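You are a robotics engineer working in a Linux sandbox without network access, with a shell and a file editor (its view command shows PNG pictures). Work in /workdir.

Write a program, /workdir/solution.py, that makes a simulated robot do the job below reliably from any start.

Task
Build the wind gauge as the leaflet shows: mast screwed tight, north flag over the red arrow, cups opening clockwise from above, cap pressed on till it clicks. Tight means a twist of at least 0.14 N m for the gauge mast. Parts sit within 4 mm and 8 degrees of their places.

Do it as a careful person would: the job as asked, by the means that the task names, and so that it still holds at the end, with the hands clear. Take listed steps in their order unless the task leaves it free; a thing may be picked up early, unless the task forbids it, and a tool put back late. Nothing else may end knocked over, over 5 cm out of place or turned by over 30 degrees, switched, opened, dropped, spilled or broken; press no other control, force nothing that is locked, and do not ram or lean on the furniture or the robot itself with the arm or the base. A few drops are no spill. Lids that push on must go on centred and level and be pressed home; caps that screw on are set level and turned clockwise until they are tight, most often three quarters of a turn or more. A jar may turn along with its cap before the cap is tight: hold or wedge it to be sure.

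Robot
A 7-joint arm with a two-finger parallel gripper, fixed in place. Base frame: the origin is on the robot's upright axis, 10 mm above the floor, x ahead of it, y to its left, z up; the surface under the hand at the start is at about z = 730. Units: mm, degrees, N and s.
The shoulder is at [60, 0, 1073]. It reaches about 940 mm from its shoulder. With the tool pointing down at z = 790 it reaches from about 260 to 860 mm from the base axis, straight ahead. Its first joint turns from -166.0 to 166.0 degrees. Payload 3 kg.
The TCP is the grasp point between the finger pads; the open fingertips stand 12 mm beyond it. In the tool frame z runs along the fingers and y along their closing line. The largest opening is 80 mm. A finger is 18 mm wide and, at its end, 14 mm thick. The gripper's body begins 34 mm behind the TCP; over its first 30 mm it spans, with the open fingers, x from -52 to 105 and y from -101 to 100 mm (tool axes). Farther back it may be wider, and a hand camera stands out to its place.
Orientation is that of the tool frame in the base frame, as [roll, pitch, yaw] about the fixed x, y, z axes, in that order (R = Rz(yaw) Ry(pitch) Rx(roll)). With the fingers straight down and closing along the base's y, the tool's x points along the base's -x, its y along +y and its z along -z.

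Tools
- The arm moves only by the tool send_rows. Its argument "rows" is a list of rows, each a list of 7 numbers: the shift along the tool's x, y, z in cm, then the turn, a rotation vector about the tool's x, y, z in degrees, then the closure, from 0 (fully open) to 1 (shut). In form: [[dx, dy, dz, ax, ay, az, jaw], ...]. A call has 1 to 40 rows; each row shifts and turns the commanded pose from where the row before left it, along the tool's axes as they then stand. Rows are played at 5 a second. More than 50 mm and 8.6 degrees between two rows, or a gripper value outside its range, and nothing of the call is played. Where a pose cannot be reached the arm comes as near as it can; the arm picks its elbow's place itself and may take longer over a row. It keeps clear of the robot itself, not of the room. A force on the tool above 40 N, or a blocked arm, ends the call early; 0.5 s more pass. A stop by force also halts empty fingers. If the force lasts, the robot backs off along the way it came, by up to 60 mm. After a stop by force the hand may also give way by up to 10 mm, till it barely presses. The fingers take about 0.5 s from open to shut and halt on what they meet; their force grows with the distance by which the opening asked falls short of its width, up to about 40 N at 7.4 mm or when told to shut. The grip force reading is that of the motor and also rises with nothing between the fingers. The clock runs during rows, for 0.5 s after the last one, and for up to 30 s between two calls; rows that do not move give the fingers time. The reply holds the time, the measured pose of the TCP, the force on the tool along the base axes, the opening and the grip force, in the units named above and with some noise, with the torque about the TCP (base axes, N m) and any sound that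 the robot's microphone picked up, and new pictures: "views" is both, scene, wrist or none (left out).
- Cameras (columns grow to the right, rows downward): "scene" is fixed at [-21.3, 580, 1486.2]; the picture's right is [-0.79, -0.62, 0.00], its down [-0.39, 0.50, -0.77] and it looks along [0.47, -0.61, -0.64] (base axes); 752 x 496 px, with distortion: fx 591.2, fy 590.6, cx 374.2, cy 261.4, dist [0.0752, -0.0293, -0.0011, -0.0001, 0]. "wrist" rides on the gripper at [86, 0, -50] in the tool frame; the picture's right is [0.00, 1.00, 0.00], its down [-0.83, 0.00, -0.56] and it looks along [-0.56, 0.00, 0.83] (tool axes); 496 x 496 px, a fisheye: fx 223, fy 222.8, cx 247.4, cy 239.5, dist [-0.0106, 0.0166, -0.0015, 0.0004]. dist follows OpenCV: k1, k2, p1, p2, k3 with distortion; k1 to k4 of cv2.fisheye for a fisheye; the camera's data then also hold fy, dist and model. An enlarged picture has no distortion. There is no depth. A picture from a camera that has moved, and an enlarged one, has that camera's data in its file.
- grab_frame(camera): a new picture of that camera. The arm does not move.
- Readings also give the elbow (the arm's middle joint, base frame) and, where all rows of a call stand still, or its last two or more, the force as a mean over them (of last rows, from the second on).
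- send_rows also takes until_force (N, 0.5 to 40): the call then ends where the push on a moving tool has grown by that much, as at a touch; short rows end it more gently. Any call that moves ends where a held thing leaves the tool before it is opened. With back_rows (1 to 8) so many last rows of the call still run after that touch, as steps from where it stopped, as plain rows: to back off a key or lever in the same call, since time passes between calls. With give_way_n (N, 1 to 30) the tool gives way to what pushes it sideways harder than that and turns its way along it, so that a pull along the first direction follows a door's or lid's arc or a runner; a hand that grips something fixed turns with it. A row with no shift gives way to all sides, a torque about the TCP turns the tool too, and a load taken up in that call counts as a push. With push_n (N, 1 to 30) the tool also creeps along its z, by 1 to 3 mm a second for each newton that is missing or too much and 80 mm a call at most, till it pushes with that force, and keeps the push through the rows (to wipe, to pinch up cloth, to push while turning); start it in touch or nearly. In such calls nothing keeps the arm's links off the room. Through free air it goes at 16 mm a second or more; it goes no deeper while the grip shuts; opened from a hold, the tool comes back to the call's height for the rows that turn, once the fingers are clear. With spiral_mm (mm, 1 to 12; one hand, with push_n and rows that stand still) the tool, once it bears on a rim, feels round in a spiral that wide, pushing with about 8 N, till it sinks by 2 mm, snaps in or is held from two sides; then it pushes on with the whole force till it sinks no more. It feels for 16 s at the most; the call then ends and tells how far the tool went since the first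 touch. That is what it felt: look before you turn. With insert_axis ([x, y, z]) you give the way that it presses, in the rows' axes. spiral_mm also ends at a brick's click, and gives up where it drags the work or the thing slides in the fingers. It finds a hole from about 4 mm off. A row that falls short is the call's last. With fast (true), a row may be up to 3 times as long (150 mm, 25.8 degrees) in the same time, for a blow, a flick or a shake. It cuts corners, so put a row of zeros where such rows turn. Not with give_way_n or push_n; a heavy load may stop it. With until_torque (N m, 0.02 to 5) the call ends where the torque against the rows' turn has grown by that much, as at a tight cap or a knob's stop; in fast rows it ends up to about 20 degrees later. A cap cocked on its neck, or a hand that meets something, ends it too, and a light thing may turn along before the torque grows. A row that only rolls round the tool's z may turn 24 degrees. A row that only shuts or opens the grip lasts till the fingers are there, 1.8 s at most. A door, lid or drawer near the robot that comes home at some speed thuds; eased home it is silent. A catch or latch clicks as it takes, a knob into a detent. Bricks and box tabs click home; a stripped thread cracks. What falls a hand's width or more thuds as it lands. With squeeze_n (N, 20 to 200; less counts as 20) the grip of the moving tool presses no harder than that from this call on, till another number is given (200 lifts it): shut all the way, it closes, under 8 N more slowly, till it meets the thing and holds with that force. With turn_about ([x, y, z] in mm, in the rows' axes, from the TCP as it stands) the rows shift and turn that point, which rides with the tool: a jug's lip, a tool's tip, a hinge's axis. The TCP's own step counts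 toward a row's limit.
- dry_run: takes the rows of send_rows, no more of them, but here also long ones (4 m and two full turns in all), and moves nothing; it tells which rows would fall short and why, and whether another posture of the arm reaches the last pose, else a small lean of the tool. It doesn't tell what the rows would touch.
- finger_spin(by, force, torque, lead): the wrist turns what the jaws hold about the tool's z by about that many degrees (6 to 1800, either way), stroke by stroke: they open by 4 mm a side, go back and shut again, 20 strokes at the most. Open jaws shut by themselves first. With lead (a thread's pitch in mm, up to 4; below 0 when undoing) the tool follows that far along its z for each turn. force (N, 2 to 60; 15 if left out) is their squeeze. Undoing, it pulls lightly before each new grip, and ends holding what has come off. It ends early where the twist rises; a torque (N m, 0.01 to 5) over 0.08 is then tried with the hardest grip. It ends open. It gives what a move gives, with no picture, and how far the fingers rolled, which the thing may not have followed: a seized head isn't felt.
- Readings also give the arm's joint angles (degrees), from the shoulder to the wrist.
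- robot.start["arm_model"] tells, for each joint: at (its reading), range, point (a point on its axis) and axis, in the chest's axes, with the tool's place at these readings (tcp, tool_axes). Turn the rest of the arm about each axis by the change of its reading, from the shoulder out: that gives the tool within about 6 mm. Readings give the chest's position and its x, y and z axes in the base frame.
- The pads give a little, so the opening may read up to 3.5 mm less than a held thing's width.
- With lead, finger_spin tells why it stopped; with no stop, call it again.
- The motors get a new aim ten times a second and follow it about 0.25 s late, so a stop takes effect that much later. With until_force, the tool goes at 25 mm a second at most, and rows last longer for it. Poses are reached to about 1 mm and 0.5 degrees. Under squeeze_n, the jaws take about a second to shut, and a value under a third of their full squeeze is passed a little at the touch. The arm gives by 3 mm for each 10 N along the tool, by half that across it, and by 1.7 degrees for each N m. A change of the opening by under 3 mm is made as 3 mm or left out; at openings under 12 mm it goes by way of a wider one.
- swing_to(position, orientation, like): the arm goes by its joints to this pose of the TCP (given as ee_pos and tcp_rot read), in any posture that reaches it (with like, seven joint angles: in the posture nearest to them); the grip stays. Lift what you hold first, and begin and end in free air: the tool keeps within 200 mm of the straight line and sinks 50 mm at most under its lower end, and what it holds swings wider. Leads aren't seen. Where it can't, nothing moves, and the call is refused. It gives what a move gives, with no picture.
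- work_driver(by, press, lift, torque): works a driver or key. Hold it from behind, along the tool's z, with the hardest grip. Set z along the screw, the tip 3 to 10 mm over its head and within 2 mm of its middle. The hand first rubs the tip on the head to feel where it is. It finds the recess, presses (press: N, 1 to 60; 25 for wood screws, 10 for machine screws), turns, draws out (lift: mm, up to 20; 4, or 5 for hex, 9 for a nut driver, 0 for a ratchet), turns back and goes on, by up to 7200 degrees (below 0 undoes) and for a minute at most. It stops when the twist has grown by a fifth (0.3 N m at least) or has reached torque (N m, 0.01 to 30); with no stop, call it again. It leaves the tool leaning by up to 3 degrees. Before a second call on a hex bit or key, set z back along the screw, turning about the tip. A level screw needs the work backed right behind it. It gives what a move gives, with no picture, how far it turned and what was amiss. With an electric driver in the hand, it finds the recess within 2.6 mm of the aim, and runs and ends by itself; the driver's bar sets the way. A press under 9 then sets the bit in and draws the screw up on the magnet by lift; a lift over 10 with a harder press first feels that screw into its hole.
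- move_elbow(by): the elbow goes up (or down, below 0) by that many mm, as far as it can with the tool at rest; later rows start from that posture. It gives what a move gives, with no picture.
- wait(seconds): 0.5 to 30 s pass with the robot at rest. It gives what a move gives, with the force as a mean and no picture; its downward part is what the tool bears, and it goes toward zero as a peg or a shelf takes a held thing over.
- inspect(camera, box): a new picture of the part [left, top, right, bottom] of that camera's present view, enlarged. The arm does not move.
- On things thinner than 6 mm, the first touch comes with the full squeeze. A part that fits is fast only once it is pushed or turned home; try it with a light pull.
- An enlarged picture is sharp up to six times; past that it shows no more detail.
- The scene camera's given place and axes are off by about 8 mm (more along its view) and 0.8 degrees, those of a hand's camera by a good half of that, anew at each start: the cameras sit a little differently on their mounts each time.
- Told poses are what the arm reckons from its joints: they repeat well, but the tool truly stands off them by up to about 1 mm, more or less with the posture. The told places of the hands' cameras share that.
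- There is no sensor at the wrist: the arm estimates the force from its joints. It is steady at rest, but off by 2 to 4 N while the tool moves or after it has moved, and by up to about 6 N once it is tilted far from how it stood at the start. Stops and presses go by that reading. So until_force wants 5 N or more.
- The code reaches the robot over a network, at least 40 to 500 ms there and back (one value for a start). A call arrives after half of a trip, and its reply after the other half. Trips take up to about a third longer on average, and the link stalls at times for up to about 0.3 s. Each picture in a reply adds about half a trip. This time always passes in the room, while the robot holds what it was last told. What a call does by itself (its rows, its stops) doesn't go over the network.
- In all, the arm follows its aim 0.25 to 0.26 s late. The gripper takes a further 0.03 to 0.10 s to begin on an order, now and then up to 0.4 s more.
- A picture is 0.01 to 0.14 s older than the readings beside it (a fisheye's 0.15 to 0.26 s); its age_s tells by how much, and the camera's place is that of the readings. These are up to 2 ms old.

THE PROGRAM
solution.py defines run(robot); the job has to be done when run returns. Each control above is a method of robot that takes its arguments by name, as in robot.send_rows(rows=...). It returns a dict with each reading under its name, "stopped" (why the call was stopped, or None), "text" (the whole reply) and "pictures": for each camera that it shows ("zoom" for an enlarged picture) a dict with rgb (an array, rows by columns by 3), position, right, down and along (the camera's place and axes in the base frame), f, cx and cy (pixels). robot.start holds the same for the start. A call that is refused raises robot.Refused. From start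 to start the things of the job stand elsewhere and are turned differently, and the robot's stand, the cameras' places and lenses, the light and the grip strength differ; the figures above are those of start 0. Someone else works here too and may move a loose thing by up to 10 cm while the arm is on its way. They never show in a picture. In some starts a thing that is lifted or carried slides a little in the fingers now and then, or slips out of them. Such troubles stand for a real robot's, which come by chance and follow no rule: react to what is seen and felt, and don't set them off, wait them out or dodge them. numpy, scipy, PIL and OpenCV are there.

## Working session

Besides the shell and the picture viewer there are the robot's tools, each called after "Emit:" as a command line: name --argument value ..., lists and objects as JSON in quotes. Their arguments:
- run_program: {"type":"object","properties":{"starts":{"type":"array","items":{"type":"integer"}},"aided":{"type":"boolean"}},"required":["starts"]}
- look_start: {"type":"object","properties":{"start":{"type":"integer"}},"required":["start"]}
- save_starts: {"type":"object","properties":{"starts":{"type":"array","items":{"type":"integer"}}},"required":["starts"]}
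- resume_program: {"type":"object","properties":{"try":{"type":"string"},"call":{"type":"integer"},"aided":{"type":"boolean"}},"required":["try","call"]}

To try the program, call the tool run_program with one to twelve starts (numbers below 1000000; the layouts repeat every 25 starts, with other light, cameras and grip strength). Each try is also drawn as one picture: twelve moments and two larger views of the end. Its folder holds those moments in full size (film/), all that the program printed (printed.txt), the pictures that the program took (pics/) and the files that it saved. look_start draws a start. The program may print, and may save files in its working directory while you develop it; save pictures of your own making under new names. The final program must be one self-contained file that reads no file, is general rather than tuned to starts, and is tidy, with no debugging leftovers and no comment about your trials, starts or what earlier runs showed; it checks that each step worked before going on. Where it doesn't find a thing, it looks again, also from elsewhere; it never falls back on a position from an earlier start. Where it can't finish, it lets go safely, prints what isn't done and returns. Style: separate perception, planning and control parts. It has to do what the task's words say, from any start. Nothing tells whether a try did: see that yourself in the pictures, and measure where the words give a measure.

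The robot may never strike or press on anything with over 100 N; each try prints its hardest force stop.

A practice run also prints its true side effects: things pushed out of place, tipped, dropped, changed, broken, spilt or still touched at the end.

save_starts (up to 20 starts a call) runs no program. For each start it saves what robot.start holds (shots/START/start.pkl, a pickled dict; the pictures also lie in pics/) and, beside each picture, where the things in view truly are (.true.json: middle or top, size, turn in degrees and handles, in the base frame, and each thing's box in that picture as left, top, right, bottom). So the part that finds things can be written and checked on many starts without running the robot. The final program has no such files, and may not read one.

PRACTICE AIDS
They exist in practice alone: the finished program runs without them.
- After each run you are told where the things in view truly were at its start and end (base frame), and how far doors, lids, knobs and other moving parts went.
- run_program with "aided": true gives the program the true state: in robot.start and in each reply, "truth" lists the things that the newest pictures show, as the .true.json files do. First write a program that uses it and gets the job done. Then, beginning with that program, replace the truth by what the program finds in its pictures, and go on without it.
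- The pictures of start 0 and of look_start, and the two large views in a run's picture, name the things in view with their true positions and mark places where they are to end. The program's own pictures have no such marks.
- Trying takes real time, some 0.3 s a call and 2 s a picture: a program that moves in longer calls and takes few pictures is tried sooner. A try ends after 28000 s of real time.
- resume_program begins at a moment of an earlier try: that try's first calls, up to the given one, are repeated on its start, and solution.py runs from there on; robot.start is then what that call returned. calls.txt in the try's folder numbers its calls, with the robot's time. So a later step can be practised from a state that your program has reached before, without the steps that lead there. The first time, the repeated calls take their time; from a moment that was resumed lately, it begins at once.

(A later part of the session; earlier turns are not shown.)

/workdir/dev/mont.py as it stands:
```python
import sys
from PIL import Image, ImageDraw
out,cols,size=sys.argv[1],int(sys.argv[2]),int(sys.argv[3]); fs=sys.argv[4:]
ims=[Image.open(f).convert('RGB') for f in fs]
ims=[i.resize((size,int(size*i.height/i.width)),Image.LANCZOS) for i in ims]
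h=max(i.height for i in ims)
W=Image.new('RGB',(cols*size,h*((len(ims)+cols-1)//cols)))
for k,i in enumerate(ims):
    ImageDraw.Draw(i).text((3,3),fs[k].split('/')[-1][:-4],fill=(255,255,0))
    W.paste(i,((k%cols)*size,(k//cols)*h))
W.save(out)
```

```bash
cd /workdir && cat src/52_scout.py; cat src/20_kit.py
```

```text
# =============================================================================
# Control: looking for things
# =============================================================================

BENCH_LEVEL = 745.0
SPOT_SPACING = 50


def grid_of_spots(half_length, half_width):
    return np.array([(x, y, 0) for x in range(-half_length, half_length + 1, SPOT_SPACING)
                     for y in range(-half_width, half_width + 1, SPOT_SPACING)])


def find_base(arm, cameras, kinematics):
    """The base's rough pose, from the scene camera or else from the wrist camera swept over the bench."""
    def views():
        yield cameras.scene()
        start = arm.joints
        for swing in (0, 30, 60, -30):
            posture = start + (swing, 0, 0, -15, 0, 15, 0)
            arm.swing(kinematics.tool_at(posture), posture)
            arm.settle()
            yield cameras.wrist(apply(arm.tool, (-50, 0, 330)), 300)
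            yield cameras.scene()

    for view in views():
        fits = search(BASE, [view], red_spots(view, BENCH_LEVEL), 55)
        if fits and fits[0][0] > 0.45:
            return upright(fits[0][1])
    raise Setback("the base is nowhere to be seen")


class Scout:
    """Moves the wrist camera about and keeps the world up to date."""

    def __init__(self, mover, cameras):
        self.mover, self.cameras = mover, cameras
        self.arm, self.router, self.world = mover.arm, mover.router, mover.router.world
        self.mistaken = []
        self.slants = itertools.cycle(((0, 0), (25, 0), (30, 70), (30, -70)))

    def picture(self, point, radius, without=()):
        """A view from where the hand is, in which the hand and the other known things are accounted for."""
        view = self.cameras.wrist(point, radius)
        view.blockers.append((hand_outline(round(self.arm.opening)), self.arm.tool))
        for shape, T in self.world.bodies(without):
            view.account_for(shape, T)
        return view

    def sights(self, point, pitch, bearing=0.0, loose=False):
        """(Line of sight, cost) pairs near the line that leans by pitch toward a bearing counted from the arm's."""
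        outward = heading(point - self.router.kinematics.shoulder)

        def sight(lean, way):
            return (turn("z", outward + way) @ turn("y", -lean))[:3, 2] * -1

        wanted = sight(pitch, bearing)
        others = [sight(lean, way) for lean in range(12, 65, 12) for way in range(0, 360, 30)]
        return [(s, angle_between(s, wanted) / 12) for s in [wanted] + others if loose or angle_between(s, wanted) < 35]

    def look(self, point, radius, distance, sights, without=()):
        """A view of the ball about the point along one of the sights, or None if the arm reaches none."""
        self.mover.withdraw()
        for farther in (1, 1.2):
            postures = self.router.viewpoints(point, distance * farther, sights, self.cameras.mount, self.arm.joints,
                                              self.mover.load)
            for posture in itertools.islice(postures, 4):
                with contextlib.suppress(NoWay):
                    self.mover.travel(posture)
                    self.arm.settle()
                    return self.picture(point, radius, without)
        return None

    def views_of(self, part, T, pitch, radius, count, without=()):
        """Clear views of a part at this pose, from well apart. A cup has to show which way it faces."""
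        shape = part.kind.shape
        point, marks = apply(T, shape.middle), apply(T, thinned(shape.skin, 30))
        others = [(other, inverse(P)) for other, P in self.world.bodies((part,))
                  if np.linalg.norm((apply(P, other.middle) - point)[:2]) < 250
                  and apply(P, other.corners)[:, 2].max() > point[2] + 8]

        def drawback(sight):
            hidden = [other.hides(apply(back, point - 300 * sight), apply(back, marks)) for other, back in others]
            is_edge_on = part.kind is CUP and abs(sight @ T[:3, 1]) < 0.62
            return abs(angle_between(sight, -UP) - pitch) / 15 + 5 * np.any(hidden, axis=0).mean() + 2.2 * is_edge_on

        sights = [(s, drawback(s)) for s, _ in self.sights(point, pitch, loose=True)]
        views = []
        for _ in range(count):
            view = self.look(point, radius, 290, sorted(sights, key=lambda s: s[1])[:36], (part, *without))
            if view is not None:
                views.append(view)
                sights = [(s, cost) for s, cost in sights if angle_between(s, point - view.eye) > 27]
        return views

    def measure_base(self):
        """Finds the base's exact pose and, with it, how the wrist camera truly sits."""
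        point = apply(self.world.tray, (0, 0, 30))
        view = self.look(point, 150, 400, self.sights(point, 20))
        fits = search(BASE, [self._bare(view)], [self.world.tray[:3, 3]], 70) if view else []
        if not fits or fits[0][0] < LIKELY:
            raise Setback("the base is not where the first look showed it")
        self.world.lay_out(upright(fits[0][1]))
        point = apply(self.world.tray, (0, 0, 30))
        self.arm.set_opening(44)
        views, pad_views = [], []
        for pitch, bearing in ((45, 0), (42, 70), (25, 140), (25, -140), (42, -70)):
            view = self.look(point, 92, 300, self.sights(point, pitch, bearing))
            if view:
                views.append(self._bare(view))
                pad_views.append((self.cameras.wrist(self.arm.tool[:3, 3], 45), self.arm.tool, self.arm.opening))
        result = calibrate(views, self.world.tray, pad_views)
        if result is None:
            raise Setback("the views of the base don't agree")
        self.cameras.error = result[0]
        self.world.lay_out(result[1])
        for view in views: view.camera = view.told @ result[0]  # dev
        show("base", views, BASE.shape, self.world.tray, to_vector(self.cameras.error))  # dev

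    @staticmethod
    def _bare(view):
        """The view with only the hand accounted for."""
        del view.blockers[1:]
        return view

    def measure_leaflet(self):
        point = apply(self.world.tray, (0, 260, 100))
        view = self.look(point, 300, 480, self.sights(point, 45))
        self.world.leaflet = view and locate_leaflet(view, self.world.tray)
        show("leaflet", [view], LEAFLET.shape, self.world.leaflet)  # dev

    def _likelihood(self, part):
        """A function that tells how likely a pose is for the part.

        The part has to be on the bench, in nothing else and not where it was sought in vain.
        It is seldom far off the tray, and with nothing to prop it, it seldom hovers or, if a vane, stands on edge.
        """
        shape, others = part.kind.shape, self.world.bodies((part,))
        barred = [spot for kind, spot in self.mistaken if kind is part.kind]
        barred += [apply(P, shape.middle) for other, P in others if other is shape]

        def likelihood(T):
            points, middle = apply(T, thinned(shape.skin, 100)), apply(T, shape.middle)
            lowest = apply(T, shape.corners)[:, 2].min() - self.world.tray[2, 3]
            gaps = np.array([other.distance(apply(inverse(P), points)) for other, P in others])
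            possible = (TABLE_LEVEL - 12 < lowest < MAST_TOP and np.mean(gaps < -1.5, axis=1).max() < 0.3
                        and all(np.linalg.norm(spot - middle) > 15 for spot in barred))
            is_odd = gaps.min() > 3 and (lowest > 8 or part.kind in (TAIL, POINTER) and abs(T[2, 1]) < 0.4)
            off_tray = GROUND[0].distance(apply(inverse(self.world.tray), [middle]) * (1, 1, 0))[0]
            return possible * (0.65 if is_odd else 1) * np.clip(1.1 - off_tray / 400, 0.75, 1)

        return likelihood

    def _take_stock(self, parts, views, spots):
        """Finds the parts in wide views, one after the other; returns those whose places are in doubt.

        A doubtful fit doesn't overrule where a part was last seen.
        """
        last_poses = [part.pose for part in parts]
        for part in parts:
            part.pose = part.seat = None
        for view in views if self.world.leaflet is not None else ():
            view.account_for(LEAFLET.shape, self.world.leaflet)
        doubtful = []
        for part, last in zip(parts, last_poses):
            guesses = homes(part.kind, self.world.tray) + [last] * (last is not None)
            score, T = locate(part.kind, views, guesses, spots, 0.72 * SPOT_SPACING, self._likelihood(part))
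            log("stock", part.kind.name, round(score, 2), T)  # dev
            part.pose = T if score > LIKELY else None
            if score < CERTAIN + 0.04:
                doubtful.append(part)
                part.pose = part.pose if last is None else last
            for view in views if part.pose is not None else ():
                view.account_for(part.kind.shape, part.pose)
        show_all("stock", views, self.world)  # dev
        return doubtful

    def survey(self):
        """Looks over the whole bench, each time at another slant; returns the loose parts whose places are in doubt."""
        slant = next(self.slants)
        loose = [part for part in self.world.parts if not part.mounted and part is not self.mover.part]
        points = apply(self.world.tray, [(x, -25, 10) for x in range(-380, 381, 190)])
        views = [self.look(point, 235, 430, self.sights(point, *slant), loose) for point in points[::-1]]
        spots = apply(self.world.tray, grid_of_spots(580, 225))
        return self._take_stock(loose, [view for view in views if view], spots)

    def look_around(self, point):
        """Looks for the loose parts near a point, and for those that are lost."""
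        loose = [part for part in self.world.parts if not part.mounted and part is not self.mover.part
                 and (part.pose is None or np.linalg.norm((part.middle - point)[:2]) < 130)]
        point = np.r_[point[:2], self.world.tray[2, 3]]
        view = self.look(point, 190, 400, self.sights(point, 0), loose)
        if view:
            self._take_stock(loose, [view], point + grid_of_spots(125, 125))

    def examine(self, part):
        """Measures a loose part from near by, twice if it doesn't lie as expected; tells whether it is there."""
        radius = max(70, part.kind.shape.radius + 20)
        for _ in range(2):
            views = self.views_of(part, part.pose, 25, radius, 2)
            spot, flatness = np.r_[part.middle[:2], self.world.tray[2, 3]], abs(part.pose[2, 1])
            score, T = locate(part.kind, views, [part.pose], [spot], radius - 40, self._likelihood(part), enough=0.75)
            show("examine " + part.kind.name, views, part.kind.shape, T, score)  # dev
            part.pose = T if score > SURE - 0.08 else None
            if part.pose is None or np.linalg.norm((part.middle - spot)[:2]) < 20 and abs(T[2, 1]) > flatness - 0.3:
                break
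        return part.pose is not None

    def measure(self, part, least=LIKELY, pitch=40):
        """Measures a part that sits in a seat or carries one; tells whether it is there."""
        kind = part.kind
        views = self.views_of(part, part.pose, pitch, max(45, kind.shape.radius + 15), 2)
        if part.seat:
            is_screwed_down = kind is MAST and part.mounted
            score, T = locate_seated(kind, part.pose, views, () if is_screwed_down else np.r_[-3, 3:part.seat.depth:3])
        else:
            score, T = locate_standing(kind, part.pose, views)
        if not kind.period:
            T = T @ turn("z", heading((inverse(T) @ part.pose)[:3, 0]))
        show("measure " + kind.name, views, kind.shape, T, score, to_vector(inverse(part.pose) @ T))  # dev
        if score > least:
            self.world.move(part, T)
        return score > least

    def measure_carrier(self, carrier):
        """Measures a carrier; where it isn't clearly seen, the base may have been moved with all that is on it."""
        if self.measure(carrier, SURE - 0.05):
            return
        base = self.world.base
        views = self.views_of(base, base.pose, 35, 190, 2, [part for part in self.world.parts if part.seat])
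        fits = search(BASE, views, [base.pose[:3, 3]], 110)
        if fits and fits[0][0] > LIKELY and np.any(np.greater(gap(fits[0][1], base.pose), (8, 4))):
            self.world.move(base, upright(fits[0][1]))
        self.measure(base)
        if not self.measure(carrier, pitch=28):
            raise Setback(f"the {carrier.kind.name} is not where it was")

    def is_seated(self, part):
        """Whether a part sits in its seat. A look that says no is checked from elsewhere."""
        expected = part.pose
        for pitch in (40, 58):
            self.world.move(part, expected)
            if self.measure(part, pitch=pitch) and part.seat.holds(part, loosely=True):
                return True
        return False

    def sight_from_above(self, part, point):
        """Corrects a part's pose by a look at the point where the hand is about to take it."""
        shape = part.kind.shape
        self.arm.settle()
        view = self.picture(point, min(shape.radius + 25, 60), (part,))
        score, T = locate_below(part.kind, part.pose, view)
        show("hover " + part.kind.name, [view], shape, T, score, to_vector(inverse(part.pose) @ T))  # dev
        if score < LIKELY - 0.05:
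            raise Setback(f"the {part.kind.name} is no longer where it lay")
        part.pose = T

    def sight_carrier(self, carrier, view):
        """Corrects a carrier's pose by the view from the hand's place over its seat."""
        kind = carrier.kind
        views = [view] + ([self.picture(carrier.pose[:3, 3], kind.shape.radius + 5)] if kind in SPINNERS else [])
        for view in views:
            view.blockers = [(other, T) for other, T in view.blockers if T is not carrier.pose]
            view.blockers.append((self.mover.part.kind.shape, self.arm.tool @ self.mover.held))
        score, T = locate_carrier(kind, carrier.pose, views)
        show("carrier " + kind.name, views, kind.shape, T, score, to_vector(inverse(carrier.pose) @ T))  # dev
        if score > LIKELY:
            self.world.move(carrier, T)

    def pin_down(self, part):
        """Makes sure of a part's pose. One that has left its seat unseen is sought there again the next time."""
        seat = part.seat
        if seat:
            self.measure_carrier(seat.carrier)
            if self.is_seated(part):
                return
        part.seat = None
        if not self._track_down(part):
            part.seat, part.pose = seat, seat and seat.pose
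            raise Setback(f"the {part.kind.name} is nowhere to be seen")

    def _track_down(self, part):
        """Looks ever more widely for a loose part; tells whether it is found."""
        last = None if part.pose is None else part.middle
        if last is not None and self.examine(part):
            return True
        searches = [functools.partial(self.look_around, last)] * (last is not None)
        for widen in searches + [self.survey] * 2:
            widen()
            if part.pose is not None:
                spot = part.middle
                if self.examine(part):
                    return True
                self.mistaken = [*self.mistaken[-8:], (part.kind, spot)]
        return False


# =============================================================================
# The kit: shapes of the parts, and the ways in which they rest and are held
# =============================================================================
# Heights are counted from the tray, on the mast's axis.

BOSS_TOP, SQUARE_TOP, STUD_TOP = 50.2, 64.0, 74.1
ARM_HEIGHT, HUB_HEIGHT, TENON = 14.0, 18.0, 13.1
MAST_FOOT, MAST_LENGTH = 47.0, 164.4
THREAD_LENGTH, THREAD_PITCH = 5.0, 1.25
BEARING_HEIGHT, SLEEVE_HEIGHT, CAP_HEIGHT = 10.0, 58.0, 20.0
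CUP_RADIUS, CUP_CENTRE = 29.0, 38.0
BEARING_LEVEL = SQUARE_TOP + MAST_FOOT
BOOM_LEVEL = BEARING_LEVEL + BEARING_HEIGHT
SLEEVE_LEVEL = BOOM_LEVEL + HUB_HEIGHT
ROTOR_LEVEL = SLEEVE_LEVEL + SLEEVE_HEIGHT
MAST_TOP = SQUARE_TOP + MAST_LENGTH
CAP_LEVEL = MAST_TOP - 9.4
CROSS_REACH, BOOM_REACH, ROTOR_REACH = 75.0, 65.0, 70.0
CUP_AXIS = shift(z=CUP_CENTRE) @ turn("x", -90)
ARROW = Mark([(62.15, 0, 14.5), (29.9, 20.1, 14.5), (29.9, -20.1, 14.5)], UP, "red", depth=2.0)
LIGHT_SQUEEZE, FULL_SQUEEZE = 20.0, 200.0
# The snug twist marks the end of the mast's thread. With the tightening squeeze the pads slip
# on its foot at about 0.2 N m, which is tight and does the thread no harm.
SNUG_TWIST, TIGHTENING_SQUEEZE = 0.085, 30.0


def span(width):
    return -width / 2, width / 2


def base_shape():
    return Shape([box(span(129.35), span(129.35), (0.2, 13.4), "slate"),
                  lathe([(15, 13.4), (15, BOSS_TOP)]),
                  box(span(15.6), span(15.6), (BOSS_TOP, SQUARE_TOP)),
                  lathe([(3.95, SQUARE_TOP), (3.95, STUD_TOP - 1.5), (3, STUD_TOP)])], [ARROW], 2.0)


def spoke_turns(count):
    return [turn("z", 360 * k / count) for k in range(count)]


def spoked_shape(count, slot_radius, hub, hole, paint):
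    """A hub with arms that each end in a slot."""
    arm = box((9, slot_radius + 9), span(12.1), (0, ARM_HEIGHT), paint)
    marks = [Mark(hole(hub.corners[:, 2].max()), UP), Mark(hole(0), -UP)]
    for T in spoke_turns(count):
        marks += [Mark(rectangle(10.45, 4.45, z, slot_radius), normal).moved(T)
                  for z, normal in ((ARM_HEIGHT, UP), (0, -UP))]
    return Shape([hub] + [arm.moved(T) for T in spoke_turns(count)], marks, 2.0)


def spinner_shape(count, slot_radius, paint):
    return spoked_shape(count, slot_radius, lathe([(12, 0), (12, HUB_HEIGHT)], paint), lambda z: circle(4.2, z), paint)


def tube_shape(radius, height, paint):
    marks = [Mark(circle(4.25, height), UP), Mark(circle(4.25, 0), -UP)]
    profile = [(radius - 0.5, 0), (radius, 0.5), (radius, height - 0.5), (radius - 0.5, height)]
    return Shape([lathe(profile, paint)], marks, 1.5)


def footed_shape(solids, marks=()):
    """A part on a wooden foot, whose tenon points down from the origin."""
    tenon = Solid(rectangle(10.1, 4, 0) + rectangle(10.1, 4, 3 - TENON) + rectangle(7.7, 1.6, -TENON), "wood")
    return Shape([box(span(19.8), span(11.5), (0, 9.8), "wood"), tenon, *solids], marks, 1.5)


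def flag_shape(paint):
    letter = [(x, 0, z) for x, z in ((-8, 13), (8, 13), (8, 35), (-8, 35))]
    return footed_shape([box(span(32), span(1.6), (8, 40), paint)],
                        [Mark(letter, (0, 1, 0), outlined=False, depth=1.0)])


def cup_shape():
    """The cup opens toward -y."""
    return footed_shape([lathe([(CUP_RADIUS, -9.6), (CUP_RADIUS, 6.1)], "red", 40).moved(CUP_AXIS),
                         lathe([(CUP_RADIUS - 1.2, 6.1), (21.5, 11.6)], "steel", 40).moved(CUP_AXIS),
                         lathe([(CUP_RADIUS - 0.3, -9.7), (CUP_RADIUS - 0.3, -9.0)], "steel", 40).moved(CUP_AXIS)])


@dataclass
class Hold:
    """Two opposite sides of a part that the pads can take.

    The pads close along the frame's y. In its x-z plane, patch is where they may
    touch, and each anchor is a place for their middle: (x, z, cost).
    A rough hold has no patch: the part settles between the pads as it will.
    """
    frame: np.ndarray
    width: float
    patch: np.ndarray = None
    anchors: list = ()
    squeeze: float = FULL_SQUEEZE

    @property
    def is_rough(self):
        return self.patch is None


def patch(xs, zs):
    return np.array(list(itertools.product(*(np.arange(low, high + 0.01, 0.5 if xs[0] == xs[1] else 2)
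                                             for low, high in (xs, zs)))))


def arm_holds(count, length):
    anchors = [(x, 7, 0.5) for x in np.linspace(28, length - 9, 4)]
    return [Hold(T, 12.0, patch((16, length), (0, ARM_HEIGHT)), anchors) for T in spoke_turns(count)]


def round_holds(radius, heights, anchors, frame=np.eye(4)):
    return [Hold(frame @ turn("z", angle), 2 * radius, patch((0, 0), heights), [(0, z, cost) for z, cost in anchors])
            for angle in range(0, 180, 15)]


def foot_holds():
    return [Hold(turn("z", 90), 20.0, patch((-5, 5), (0, 8)), [(0, -2.5, 1.0)]),
            Hold(turn("z", 90), 10.0, patch((-2, 2), (-10, 0)), [(0, -10.5, 2.0)])]


@dataclass(eq=False)
class Kind:
    """A kind of part.

    It looks the same after a turn of period degrees about its z; 0 stands for round.
    rests are the ways in which it usually lies, falls those after a tumble.
    Let go in one of its teeters, it drops back into its rest.
    """
    name: str
    shape: Shape
    period: float
    holds: list = ()
    rests: tuple = (np.eye(4),)
    falls: tuple = ()
    teeters: tuple = ()

    def twins(self, step=30):
        """The turns that leave the part looking the same."""
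        return [turn("z", angle) for angle in np.arange(0, 360, self.period or step)]

    @property
    def has_tenon(self):
        return self.shape.low[2] < -1


def flag_kind(name, paint):
    edges = Hold(turn("z", 90), 32.0, patch((0, 0), (8, 40)), [(0, z, 0.5) for z in (13, 18, 24, 30, 35)],
                 LIGHT_SQUEEZE)
    faces = Hold(np.eye(4), 1.6, patch((-16, 16), (12, 40)), [(0, 30, 0)])
    return Kind(name + " flag", flag_shape(paint), 180, [edges, faces, *foot_holds()],
                rests=(turn("x", 100), np.eye(4)), falls=(turn("y", 60), turn("y", 90), turn("y", 180)))


def vane_kind(name, outline, paint, anchors, tilts_on_edge):
    faces = Hold(np.eye(4), 1.6, patch((-8, 22), (14, 32)), anchors)
    beside_sheet = [(side * x, z, 1.0) for side in (1, -1) for x in (10.5, 12, 13.5) for z in (8, 10.5, 13)]
    half_foot = Hold(turn("z", 90), 20.0, patch((-5, 5), (1, 9)), beside_sheet)
    return Kind(name, footed_shape([sheet(outline, 1.6, paint)]), 360, [faces, half_foot, *foot_holds()],
                falls=(turn("x", 97), turn("x", -97), *(turn("y", tilt) for tilt in tilts_on_edge)))


ON_SIDE, UPSIDE_DOWN = turn("x", 90), turn("x", 180)
BASE = Kind("base", base_shape(), 360)
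CROSS = Kind("compass cross",
             spoked_shape(4, CROSS_REACH, box(span(30), span(30), (0, ARM_HEIGHT), "white"),
                          lambda z: rectangle(16.6, 16.6, z), "white"), 90,
             [Hold(turn("z", angle), 42.4, patch((0, 0), (0, ARM_HEIGHT)), [(0, 7, 0)]) for angle in (45, 135)]
             + arm_holds(4, CROSS_REACH + 9))
BOOM = Kind("vane boom", spinner_shape(2, BOOM_REACH, "blue"), 180, arm_holds(2, BOOM_REACH + 9))
ROTOR = Kind("three-armed rotor", spinner_shape(3, ROTOR_REACH, "black"), 120, arm_holds(3, ROTOR_REACH + 9))
BEARING = Kind("brass bearing", tube_shape(11, BEARING_HEIGHT, "brass"), 0,
               round_holds(11, (0, BEARING_HEIGHT), [(5, 0)]), falls=(ON_SIDE,))
SLEEVE = Kind("spacer sleeve", tube_shape(8, SLEEVE_HEIGHT, "pale"), 0,
              round_holds(8, (0, SLEEVE_HEIGHT), [(57, 0), (50, 0)]), falls=(ON_SIDE,))
CAP = Kind("mast cap",
           Shape([lathe([(8.5, 0), (9, 0.5), (9, 16), (5, CAP_HEIGHT)], "green")], [Mark(circle(4.1, 0), -UP)], 1.5), 0,
           round_holds(9, (0, 16), [(10, 0), (15, 0), (18, 0)]), falls=(ON_SIDE, UPSIDE_DOWN),
           teeters=tuple(shift(z=3) @ turn(axis, angle) for axis in "xy" for angle in (-20, 20)))
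MAST = Kind("gauge mast", Shape([lathe([(10, 0), (10, MAST_FOOT)], sides=12),
                                 lathe([(4, MAST_FOOT), (4, MAST_LENGTH - 3), (2.7, MAST_LENGTH)])], spacing=2.0), 0,
            round_holds(4, (MAST_FOOT, MAST_LENGTH - 3), [(MAST_LENGTH - 20, 0), (MAST_FOOT + 15, 1.5)]),
            falls=(turn("x", 93),))
TAIL = vane_kind("vane tail", [(-12, 8), (45, 8), (55, 50), (15, 50), (-12, 22)], "orange", [(11, 23, 0)],
                 (27, -65, -90))
POINTER = vane_kind("vane pointer", [(-10, 6), (40, 24), (-10, 42)], "black", [(1, 24, 0)], (46, -65, -90))
FLAGS = [flag_kind(*pair) for pair in (("north", "red"), ("east", "yellow"), ("south", "green"), ("west", "purple"))]
NORTH, EAST, SOUTH, WEST = FLAGS
CUP = Kind("wind cup", cup_shape(), 360,
           round_holds(CUP_RADIUS, (-9.6, 6.1), [(-2, 0)], CUP_AXIS) + foot_holds(),
           (ON_SIDE, turn("x", -90), np.eye(4)))
SPINNERS = (BOOM, ROTOR)
KINDS = [CROSS, BOOM, ROTOR, MAST, TAIL, POINTER, CUP, CUP, CUP, *FLAGS, SLEEVE, CAP, BEARING]

# The tray that carries the base, in the base's frame: x is north, the rim is on the side of +y.
TABLE_LEVEL, TRAY_FRONT = -9.0, -210.0
HOLDERS = ([shift(165 + 72 * k, -45) for k in range(4)] + [shift(180 + 95 * k, 55) for k in range(3)]
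           + [shift(210, -144), shift(330, -144)])
HOLDER = Kind("holder", Shape([box(span(18), span(12), (0, ARM_HEIGHT))],
                              [Mark(rectangle(10.45, 4.45, ARM_HEIGHT), UP)], 1.5), 180)
MAST_RING = shift(100, -150)
FITTINGS = [(Shape([box(span(109), (114, 120), (0, 12))], spacing=3.0), shift(109 * (k - 3.5))) for k in range(8)]
FITTINGS += [(Shape([lathe([(3, 0), (3, 20)], sides=8)], spacing=2.0), shift(-160, -105)),
             (Shape([lathe([(18, 0), (18, 20.5)], sides=16)], spacing=2.0), MAST_RING)]
GROUND = [box(span(872), (TRAY_FRONT, 120), (-60, 0)), box(span(1200), (-255, 600), (-90, TABLE_LEVEL))]
# Beyond the bench's end and behind the work there are other things, which the hand stays away from.
KEEP_OUT = [box((600, 900), (-900, 900), (-100, 900)), box(span(1300), (215, 700), (-100, 45)),
            box((270, 430), (180, 700), (-100, 45))]
LEAFLET = Kind("leaflet", Shape([box(span(420), (0, 1), (0, 302), "white").moved(turn("x", -29))], spacing=6.0), 360)
LEAFLET_BULK = Shape([Solid([(x, y, z) for x in span(424) for y, z in ((-2, -2), (146, 266), (250, -2))])], spacing=6.0)
LEAFLET_NEAREST = shift(0, 125, TABLE_LEVEL)
# Loose parts may be anywhere in this layer, so the hand only moves slowly in it.
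CLUTTER = box(span(1200), (-255, 600), (-90, 55))
```

```bash
cd /workdir && P=runs/032_start195/pics; python3 dev/mont.py /tmp/m1.jpg 8 200 $(for n in 1032 1035 1038 1041 1045 1048 1051 1054 1059 1065 1074 1078 1081 1084 1087 1090 1093 1096 1099 1103 1106 1109 1112 1115 1118 1121 1124 1128 1131 1135 1138 1141 1144 1147 1150 1153 1158 1180 1183 1187; do echo $P/${n}_zoom.png; done); python3 dev/mont.py /tmp/m2.jpg 8 200 $(for n in 1190 1195 1199 1202 1205 1208 1211 1214 1217 1220 1223 1226 1230 1233 1236 1239 1244 1250 1261 1264 1267 1271 1274 1277 1280 1283 1286 1289 1292 1295 1298 1301 1304 1308 1311 1314 1317 1320 1323 1326; do echo $P/${n}_zoom.png; done)
```

```text
(no output)
```

View /tmp/m1.jpg

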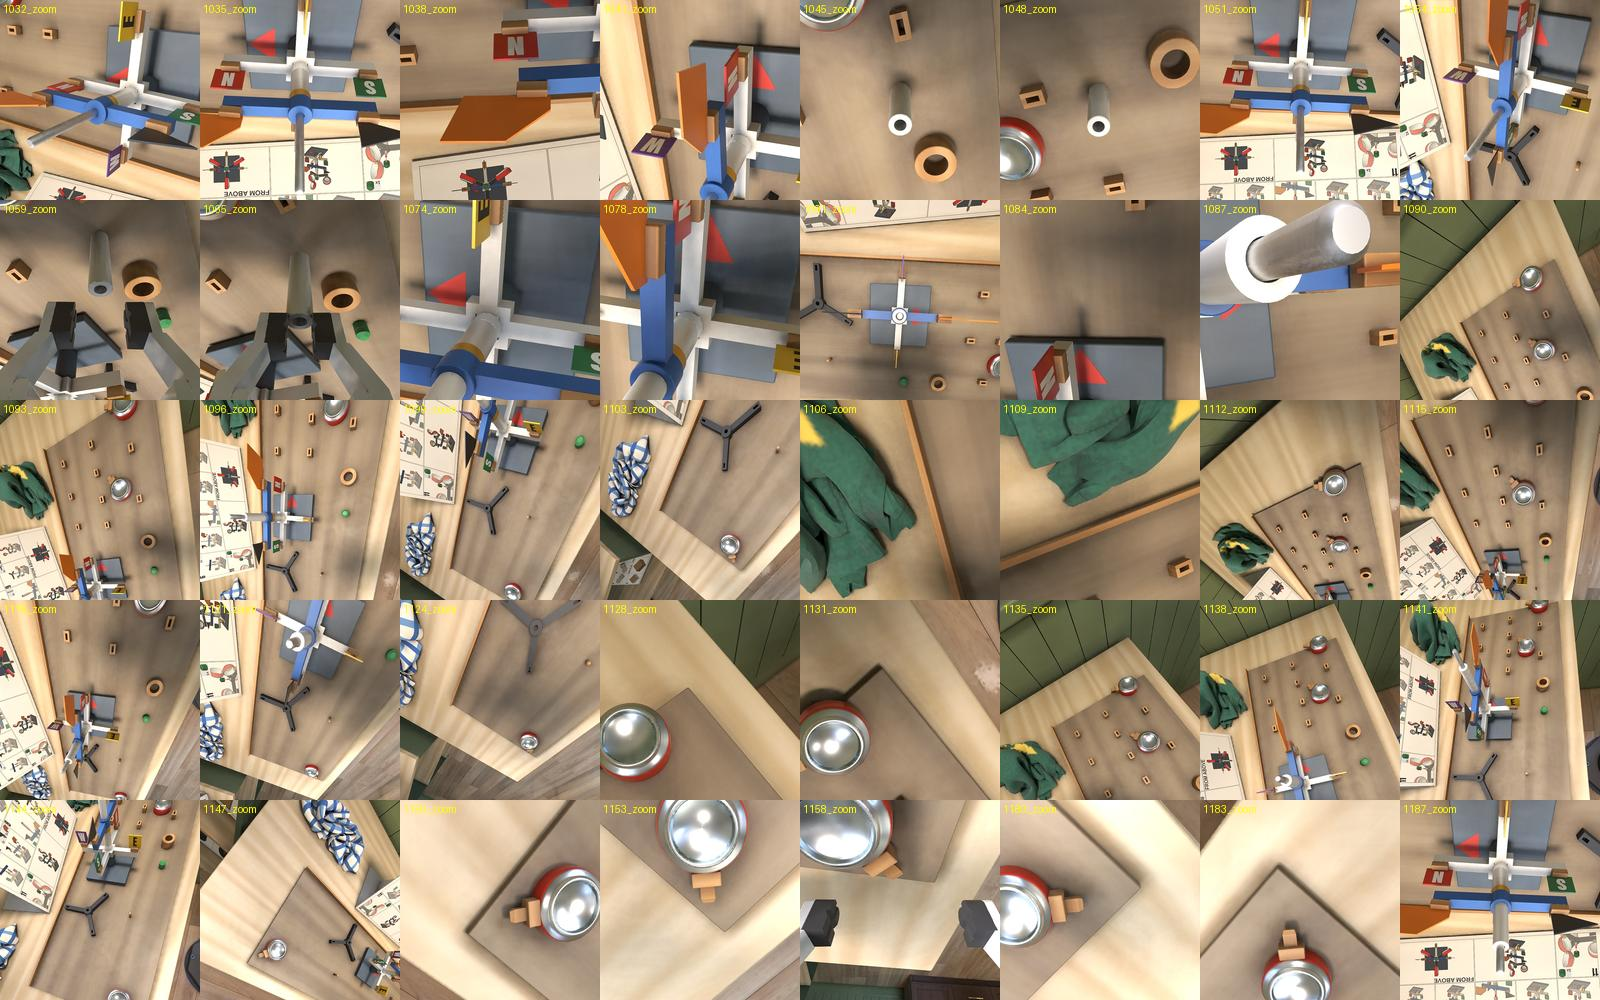

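```bash
cd /workdir && cat src/42_world.py src/46_leaflet.py src/36_locate.py
```

```text
# =============================================================================
# Planning: what is where, and how near the hand comes to it
# =============================================================================

@functools.lru_cache(maxsize=None)
def hand_shape(opening):
    """The hand in the tool frame. All but the fingers are a few mm too large, to keep them farther from things."""
    h = opening / 2
    finger = [tapered((12, span(18), (h, h + 14)), (-6, span(18), (h, h + 15))),
              tapered((-6, span(18), (h + 3, h + 15)), (-23, span(21), (h + 10, h + 27)),
                      (-36, span(21), (h + 10, h + 27)))]
    body = tapered((-33, span(35), span(204)), (-41, span(45), span(210)), (-100, span(68), span(210)),
                   (-128, span(68), span(210)))
    camera = box((64, 109), span(50), (-93, -30))
    bracket = tapered((-87, (25, 30), span(40)), (-100, (25, 85), span(40)), (-66, (80, 85), span(40)))
    connector = box((-54, -20), span(38), (-88, -45))
    wrist = lathe([(50, -108), (54, -250)], sides=12)
    pilot = box((-70, 70), (20, 92), (-155, -109))
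    fingers = finger + [piece.moved(turn("z", 180)) for piece in finger]
    return Shape(fingers + [body, camera, bracket, connector, wrist, pilot])


@functools.lru_cache(maxsize=None)
def hand_outline(opening):
    """What the wrist camera sees of the hand: the fingers and the body."""
    return Shape(hand_shape(opening).solids[:5])


def ring(radius, y):
    return [(x, y, z) for x, z, _ in circle(radius, 0, 12)]


# The arm's links about the wrist's bend, whose axis is y; z runs along the forearm or along the tool.
FOREARM = Shape([Solid(circle(56, -265, 12) + circle(56, -210, 12) + ring(50, 40) + ring(48, 110) + ring(35, 130)),
                 lathe([(60, -384), (56, -265)], sides=12)])
WRIST = Shape([Solid(ring(49, -45) + ring(49, 45)
                     + [(x + 88, y, z) for x, y, z in circle(45, -82, 12) + circle(45, 51, 12)])])


@dataclass(eq=False)
class Part:
    """One of the kit's parts. Its pose is None while it is held or lost; it is mounted once it is where it belongs."""
    kind: Kind
    pose: np.ndarray = None
    mounted: bool = False
    seat: object = None

    @property
    def middle(self):
        return apply(self.pose, self.kind.shape.middle)


@dataclass(eq=False)
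class Seat:
    """A place on a carrier, into which a part slides from above by depth.

    It may be let go at any of the drops above the place, stands proud of it until it is fastened,
    and may sit askew by so many degrees.
    """
    carrier: Part
    place: np.ndarray
    depth: float
    drops: tuple = (0,)
    proud: float = 0.0
    askew: float = 7.0

    @property
    def pose(self):
        return self.carrier.pose @ self.place

    def misfit(self, part):
        """How far the part is from the place: sideways, upward, and in degrees. What spins may point any way."""
        T = inverse(self.pose) @ part.pose
        if part.kind in SPINNERS or not part.kind.period:
            angle = angle_between(T[:3, 2], UP)
        else:
            angle = min(gap(T, twin)[1] for twin in part.kind.twins())
        return np.array([np.linalg.norm(T[:2, 3]), T[2, 3], angle])

    def aligned(self, part):
        """Of the part's poses that look alike, the one that is nearest to the place."""
        return min((part.pose @ twin for twin in part.kind.twins()), key=lambda T: gap(T, self.pose)[1])

    def holds(self, part, loosely=False):
        """Whether the part sits here. It can't stay just beside or below the place: that is an error of measure."""
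        sideways, upward, angle = self.misfit(part)
        return sideways < 7 and -7 < upward < 3 + loosely * self.proud and angle < self.askew


def slot(carrier, angle=0.0, reach=0.0):
    return Seat(carrier, turn("z", angle) @ shift(reach, 0, ARM_HEIGHT), TENON)


class World:
    """What is known of the bench. The tray's frame is where the base first stood."""

    def __init__(self, tray):
        self.base = Part(BASE, mounted=True)
        self.holders = [Part(HOLDER, mounted=True) for _ in HOLDERS]
        self.parts = [Part(kind) for kind in KINDS]
        self.leaflet = None
        self.lay_out(tray)

    def lay_out(self, tray):
        self.tray = self.base.pose = tray
        for holder, T in zip(self.holders, HOLDERS):
            holder.pose = tray @ T

    def part(self, kind):
        return next(part for part in self.parts if part.kind is kind)

    def loose_parts(self):
        return [part for part in self.parts if not part.mounted and part.pose is not None]

    def move(self, part, T):
        """Notes a part's new pose, and with it those of the parts that it carries."""
        for other in self.parts:
            if other.seat and other.seat.carrier is part and other.pose is not None:
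                self.move(other, T @ inverse(part.pose) @ other.pose)
        part.pose = T

    @contextlib.contextmanager
    def supposing(self, *lifted):
        """For the time of a plan, the world without these parts; all poses are put back afterwards."""
        poses = [part.pose for part in self.parts]
        for part in lifted:
            part.pose = None
        try:
            yield
        finally:
            for part, T in zip(self.parts, poses):
                part.pose = T

    def bodies(self, without=()):
        """The shape and pose of everything on the tray."""
        parts = [part for part in (self.base, *self.holders, *self.parts)
                 if part.pose is not None and part not in without]
        return [(shape, self.tray @ T) for shape, T in FITTINGS] + [(part.kind.shape, part.pose) for part in parts]

    def obstacles(self, without=(), cluttered=False):
        leaflet = self.tray @ LEAFLET_NEAREST if self.leaflet is None else self.leaflet
        blocks = [block.moved(self.tray) for block in GROUND + KEEP_OUT + [CLUTTER] * cluttered]
        blocks += [BASE.shape.solids[0].moved(self.base.pose), LEAFLET_BULK.solids[0].moved(leaflet)]
        clouds = [apply(T, shape.cloud) for shape, T in self.bodies(without)]
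        return Obstacles(Shape(blocks), clouds + [apply(leaflet, LEAFLET_BULK.edge)])


class Obstacles:
    """Large convex blocks, and clouds of points for the small things."""

    def __init__(self, blocks, clouds):
        self.blocks, self.clouds = blocks, clouds
        self.lows = np.array([cloud.min(axis=0) for cloud in clouds])
        self.highs = np.array([cloud.max(axis=0) for cloud in clouds])

    def points_within(self, low, high):
        near = np.flatnonzero(np.all((self.lows < high) & (self.highs > low), axis=1))
        return np.concatenate([self.clouds[k] for k in near]) if len(near) else np.zeros((0, 3))

    def clearance(self, shape, T, enough):
        """How far the shape at this pose stays from everything, up to enough."""
        corners = apply(T, shape.corners)
        least = min(enough, self.blocks.distance(corners).min())
        points = self.points_within(corners.min(axis=0) - enough, corners.max(axis=0) + enough)
        local = T[:3, :3].T @ (points - T[:3, 3]).T
        near = np.all((local > shape.low[:, None] - enough) & (local < shape.high[:, None] + enough), axis=0)
        return min(least, shape.distance(local[:, near].T).min()) if near.any() else least


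# =============================================================================
# Planning: the steps of the leaflet
# =============================================================================

class Assembly:
    """Which part goes where, in the leaflet's order.

    A lying flag has to be brought in from the side, past an empty arm of the cross. So the
    south flag goes in last, from above, and is stood up in a holder while that can still be done.
    """

    def __init__(self, planner):
        self.planner, self.world = planner, planner.world
        base, cross, mast, boom, rotor = self.world.base, *map(self.world.part, (CROSS, MAST, BOOM, ROTOR))

        def on_mast(level, yaw=0.0, **more):
            return [Seat(mast, shift(z=level - SQUARE_TOP) @ turn("z", yaw), MAST_TOP - level, **more)]

        self.compass = {flag: slot(cross, -90 * k, CROSS_REACH) for k, flag in enumerate(FLAGS)}
        self.racks = [slot(holder) for holder in self.world.holders]
        vane_slots = [slot(boom, angle, reach) for angle in (0, 180) for reach in (BOOM_REACH, -BOOM_REACH)]
        self.stands = {**dict.fromkeys(FLAGS, list(self.compass.values())), POINTER: vane_slots, TAIL: vane_slots}
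        seats = {CROSS: [Seat(base, shift(z=BOSS_TOP), SQUARE_TOP - BOSS_TOP, askew=1.6)],
                 MAST: [Seat(base, shift(z=SQUARE_TOP), STUD_TOP - SQUARE_TOP, (THREAD_LENGTH,), THREAD_LENGTH)],
                 **{flag: [self.compass[flag]] for flag in (NORTH, WEST, EAST, SOUTH)},
                 BEARING: on_mast(BEARING_LEVEL, drops=tuple(range(0, 49, 8))),
                 BOOM: on_mast(BOOM_LEVEL),
                 POINTER: [vane_slots[2]],
                 TAIL: [vane_slots[0]],
                 SLEEVE: on_mast(SLEEVE_LEVEL, drops=(0, 6, 12, 20)),
                 ROTOR: on_mast(ROTOR_LEVEL, yaw=90),
                 CUP: [slot(rotor, angle, ROTOR_REACH) for angle in (0, 120, 240)],
                 CAP: on_mast(CAP_LEVEL, drops=(2, 4), proud=2)}
        self.cleared = set()
        self.steps = {part: seats[kind] for kind in seats for part in self.world.parts if part.kind is kind}

    def seats(self, part):
        """The seats that are left for this part."""
        taken = [other.seat for other in self.world.parts if other.mounted and other is not part]
        return [seat for seat in self.steps[part] if seat not in taken]

    def _roomy(self, part, seats):
        """Those of the seats in which the part would touch nothing else."""
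        def room(seat):
            obstacles = self.world.obstacles(without=(part, seat.carrier))
            return min(obstacles.clearance(part.kind.shape, seat.pose @ shift(z=4) @ twin, 4)
                       for twin in part.kind.twins())

        return [seat for seat in seats if room(seat) >= 4]

    def free_racks(self, part):
        """The three free holders that are farthest from the other loose flags."""
        flags = [other.middle for other in self.world.loose_parts() if other.kind in FLAGS and other is not part]
        return sorted(self._roomy(part, self.racks),
                      key=lambda seat: -min((np.linalg.norm(seat.pose[:3, 3] - flag) for flag in flags), default=0))[:3]

    def _toward(self, part, seats):
        """The next transfer of the part toward one of the seats; on the way it may be stood in another slot."""
        stands = [seat for seat in self.stands.get(part.kind, ()) if seat not in (*seats, part.seat)]
        if part.kind.has_tenon and part.seat not in self.racks:
            stands += [seat for seat in self.racks if seat not in seats]
        stopovers = seat_goals(part.kind, self._roomy(part, stands), cost=3.0)
        return self.planner.toward(part, seat_goals(part.kind, seats) + stopovers)

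    def next_transfer(self, part, seats):
        return self._toward(part, seats) or self.make_room(part, seats)

    def aside(self, part):
        """A transfer that takes the part out of the way. What stands in a holder only goes to another."""
        part.seat = part.seat or next((seat for seat in self.racks if seat.holds(part)), None)
        return self.planner.aside(part, [seat for seat in self.free_racks(part) if seat is not part.seat])

    def make_room(self, part, seats):
        """The transfer that takes away the neighbour which is most in the part's way, or None. None is taken twice."""
        def hindrance(other):
            corners = apply(other.pose, other.kind.shape.corners)
            distances = cdist(corners[:, :2], [part.middle[:2], seats[0].pose[:2, 3]]).min(axis=1)
            return np.max(2 * (corners[:, 2] - self.world.tray[2, 3]) - distances)

        def blocks(other):
            with self.world.supposing(other):
                return self._toward(part, seats) is not None

        loose = [other for other in self.world.loose_parts() if other is not part and (other, part) not in self.cleared]
        loose = sorted(loose, key=hindrance, reverse=True)[:5]
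        flags = [other for other in map(self.world.part, (EAST, WEST)) if other.mounted and part.kind in FLAGS]
        nearest = [other for other in loose[:2] if hindrance(other) > -60]
        return next(filter(None, map(self.aside, itertools.chain(filter(blocks, flags + loose), nearest))), None)

    def hemmed_in(self):
        """The parts that lie so near the base that the growing gauge would keep the hand from them."""
        parts = []
        with self.world.supposing():
            for k, (part, seats) in enumerate(self.steps.items()):
                if part.pose is not None and np.linalg.norm((part.middle - self.world.base.middle)[:2]) < 330:
                    if len(self.planner.picks(part)) < 25:
                        parts.append(part)
                part.pose = seats[k % len(seats)].pose
        return parts


LIKELY, SURE, CERTAIN = 0.3, 0.5, 0.57


def levelled(kind, T, views):
    """(Support, pose) with the part set flat, where it is nearly so and the views bear that out as well."""
    middle = apply(T, kind.shape.middle)
    views = showing(views, middle)[:3]
    score = support(kind.shape, T, views)
    if not kind.period and abs(T[2, 2]) < 0.7:
        T = T @ turn("z", heading(T[2, :2]) - 90)
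    if kind.period == 180 and T[2, 1] < -0.5:
        T = T @ turn("z", 180)
    rests = [rest @ twin for rest in kind.rests + kind.falls for twin in kind.twins()]
    up = max((T[:3, :3] @ rest[2, :3] for rest in rests), key=lambda v: v[2])
    tilt = angle_between(up, UP)
    stands_on_tenon = kind.has_tenon and T[2, 2] > 0.7
    if np.radians(tilt) * kind.shape.radius < 5 and not stands_on_tenon:
        flat = from_vector(np.r_[middle, unit(np.cross(up, UP)) * tilt]) @ shift(*-middle) @ T
        flat = fit_pose(kind.shape, flat, views, (2, 1.2, 0.7), LEVEL)
        flat_score = support(kind.shape, flat, views)
        if flat_score > score - 0.03:
            return flat_score, flat
    return score, T


def homes(kind, base):
    """The poses in which the tray's fittings hold a part of this kind."""
    if kind is MAST:
        return [base @ MAST_RING]
    if kind in (TAIL, POINTER):
        return [base @ holder @ shift(z=ARM_HEIGHT) @ turn("z", yaw) for holder in HOLDERS for yaw in (0, 180)]
    return []


def polished(kind, T, views):
    """The best of the fits that begin a little off this pose."""
    middle = apply(T, kind.shape.middle)
    jolts = np.random.default_rng(0).normal(0, (2, 2, 4) + (160 / kind.shape.radius,) * 3, (14, 6))
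    return max((refine(kind.shape, shift(*middle) @ from_vector(jolt) @ shift(*-middle) @ T, views) for jolt in jolts),
               key=lambda fit: fit[0])


def lookalikes(kind, T, views, most_spin):
    """Other poses with much the same outline: a cap upturned, or a cup spun to where the views show its foot."""
    if kind is CAP:
        return [T @ shift(z=CAP_HEIGHT + rise) @ UPSIDE_DOWN for rise in (-2, 0, 2)]
    if kind is CUP and any(np.sum(kind.shape.edge[visible_edges(kind.shape, T, view), 2] < 8) >= 25 for view in views):
        return [T @ CUP_AXIS @ turn("z", angle) @ inverse(CUP_AXIS) for angle in range(-most_spin, most_spin + 1, 3)]
    return []


def exposure(shape, T, views):
    """The largest share of the shape that one of the views has a clear line to."""
    points = apply(T, thinned(shape.skin, 40))
    return max((np.mean(view.contains(view.project(points)) & ~view.hidden(points)) for view in views), default=0.0)


def distinctness(kind, T, views):
    """Less than 1 for a flag at this pose if its colour spreads all about it, as it does on a cloth."""
    middle = apply(T, kind.shape.middle)
    shares = []
    for view in showing(views, middle)[:3] if kind in FLAGS else ():
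        ring = view.project(middle + np.array(circle(kind.shape.radius + 5, 0)) @ view.camera[:3, :3].T)
        shares.append(sample(view.paints[main_paint(paint_numbers(kind.shape))], ring[None]) > 0.8)
    return min(1.0, 1.1 - np.mean(shares)) if shares else 1.0


def locate(kind, views, guesses, spots, reach, likelihood, enough=CERTAIN):
    """The best (support, pose) for a part: at a guessed pose if its support is enough, or else near a spot."""
    def guessed():
        tried = [refine(kind.shape, T, views) for T in guesses]
        return [right_side_up(fit, views) if kind is CUP else fit for fit in tried]

    def best_polished():
        return [polished(kind, T, views) for score, T in fits[:4] if score > LIKELY - 0.05]

    def ranked_with(found):
        weighed = [(score * likelihood(T) * distinctness(kind, T, views), T)
                   for score, T in found if exposure(kind.shape, T, views) > 0.45]
        return sorted(fits + [fit for fit in weighed if fit[0] > 0], key=lambda fit: -fit[0])

    fits = []
    for stage in (guessed, functools.partial(search, kind, views, spots, reach), best_polished,
                  functools.partial(search, kind, views, spots, reach, 1 if len(spots) > 1 else 2), best_polished):
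        fits = ranked_with(stage())
        if fits and fits[0][0] > enough:
            break
    if not fits:
        return 0.0, None
    fits = ranked_with([refine(kind.shape, T, views) for T in lookalikes(kind, fits[0][1], views, 180)])
    return levelled(kind, fits[0][1], views)


def locate_standing(kind, T, views):
    """The best (support, pose) for a thing that stands flat on the tray, near this pose."""
    template = Template(kind.shape)
    turned = [T @ turn("z", yaw) for yaw in (-6, -3, 0, 3, 6)]
    starts = [T] + [P for view in views for _, P in template.slid(turned, [view], 17)]
    poses = [fit_pose(kind.shape, P, views, (2.5, 1.5, 1.0, 0.7), (5, 5, 0.5, 0.01, 0.01, 3)) for P in starts]
    return max(((support(kind.shape, P, views), P) for P in poses), key=lambda fit: fit[0])


def locate_seated(kind, T, views, rises):
    """The best (support, pose) for a part that should sit at this pose. It may stand higher by a rise, or be turned."""
    freedom = (0.7, 0.7, 0.7, 2, 2, 10) if kind in SPINNERS else (1, 1, 1, 1, 1, 1.5)

    def fitted(start):
        P = fit_pose(kind.shape, start, views, (3, 2, 1.2, 0.7), freedom, pose(start[:3, 3]))
        return support(kind.shape, P, views), P

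    if kind is CUP:
        free = right_side_up(refine(kind.shape, T, views), views)
        if free[1][:3, 1] @ T[:3, 1] < 0:
            return free
    expected = fitted(T)
    if expected[0] > 0.7:
        return expected
    template = Template(kind.shape)
    starts = [T @ shift(z=rise) for rise in rises] + [P for view in views for _, P in template.slid([T], [view], 6)]
    if kind in SPINNERS:
        starts += [T @ turn("z", wrap(yaw, kind.period)) for yaw in range(0, kind.period, 4)]
    other = max(map(fitted, starts), key=lambda fit: fit[0], default=expected)
    return other if other[0] > max(1.1 * expected[0] + 0.05, LIKELY + 0.1) else expected


def locate_carrier(kind, T, views):
    """The best (support, pose) for a measured part into which another is being set.

    One that spins on the mast may have turned since, or be tipped by that other part for the time being.
    """
    freedom = (0.5, 0.5, 0.2, 1, 1, 3) if kind in SPINNERS else (0.6, 0.6, 0.2, 0.01, 0.01, 0.3)

    def fitted(yaw, tilt=(0, 0)):
        tipping = from_vector((0, 0, 0, *tilt, 0))
        P = fit_pose(kind.shape, T @ turn("z", yaw) @ tipping, views, (2.5, 1.5, 0.8, 0.5), freedom, pose(T[:3, 3]))
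        return support(kind.shape, P, views), P @ inverse(tipping)

    expected = fitted(0)
    if expected[0] > SURE or kind not in SPINNERS:
        return expected
    fits = [fitted(wrap(yaw, kind.period)) for yaw in range(0, kind.period, 3)]
    fits += [fitted(yaw, tilt) for yaw in range(-9, 10, 3) for tilt in itertools.product((-3, 0, 3), repeat=2)]
    other = max(fits, key=lambda fit: fit[0])
    return other if other[0] > expected[0] + 0.08 else expected


def locate_below(kind, T, view):
    """The best (support, pose) for a part that lies within a few mm of this pose."""
    starts = [shift(x, y) @ T for x, y in itertools.product((0, -1.6, 1.6), repeat=2)]
    poses = [fit_pose(kind.shape, P, [view], (2, 1.2, 0.7), (1.5, 1.5, 0.3, 0.5, 0.5, 2)) for P in starts]
    return max(((support(kind.shape, P, [view]), P) for P in poses), key=lambda fit: fit[0] - 0.02 * gap(fit[1], T)[0])


def locate_leaflet(view, base):
    """The pose of the leaflet, which stands behind the tray, or None."""
    template = Template(LEAFLET.shape)
    guesses = []
    for y in range(150, 300, 15):
        stances = [base @ shift(0, y, TABLE_LEVEL) @ turn("z", yaw) for yaw in range(-30, 31)]
        guesses += template.slid(stances, [view], 80)
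    poses = [fit_pose(LEAFLET.shape, T, [view], (12, 8, 4, 2), (30, 30, 0.01, 0.01, 0.01, 10))
             for _, T in distinct(guesses, LEAFLET.shape, 8, 8)]
    T = max(poses, key=lambda P: edge_support(LEAFLET.shape, P, [view]))
    return T if edge_support(LEAFLET.shape, T, [view]) > 0.4 else None


def locate_held(kind, held, tool, view):
    """The best (support, pose in the tool frame) for a held part, which may have slid or swung between the pads.

    Such slips show in the crosswise edges, so these count for more. A pose that shows
    less of the part is easier to bear out, so it counts for less.
    """
    shape = kind.shape
    ways = np.array([-tool[:3, :3].T @ way_out(tool), (0, 0, 1)])

    def fitted(T, reach, freedom):
        T = fit_pose(shape, tool @ T, [view], (reach, 0.6 * reach, 0.7, 0.5), freedom, tool)
        _, crosswise = edge_evidence(shape, T, view, crosswise_edges(shape, T, view))
        return (support(shape, T, [view]) + crosswise) / 2, inverse(tool) @ T

    def oddness(T):
        change = to_vector(T @ inverse(held))
        slides = np.maximum(ways @ change[:3], 0)
        strays = np.linalg.norm(change[:3] - slides[:, None] * ways, axis=1)
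        return np.min(0.003 * slides + 0.012 * strays) + np.abs(change[3:]) @ (0.002, 0.006, 0.002)

    def likeliest():
        extents = np.array([edge_evidence(shape, tool @ T, view)[0] + 1 for _, T in fits])
        merits = np.array([score - LIKELY for score, _ in fits]) * np.sqrt(extents / extents.max())
        merits -= [oddness(T) for _, T in fits]
        return fits[0] if merits[0] > merits.max() - 0.03 else fits[merits.argmax()]

    fits = [fitted(held, 1.8, (0.7, 0.7, 0.7, 1.5, 1, 1.5))]
    if fits[0][0] < 0.8:
        slides = np.unique([np.round(way * length) for way in ways for length in (0, 2, 5, 8, 11, 14)], axis=0)
        slips = itertools.product(slides, (0, -4, 4, -10, 10, -18, 18, -30, 30))
        fits += [fitted(shift(*slide) @ turn("y", swing) @ held, 3.0, (3, 0.7, 3, 2, 8, 5)) for slide, swing in slips]
        spun = [T for start in (held, likeliest()[1]) for T in lookalikes(kind, tool @ start, [view], 24)]
        fits += [fitted(inverse(tool) @ T, 2.0, (1, 0.7, 1, 2, 2, 2)) for T in spun]
    return likeliest()
```

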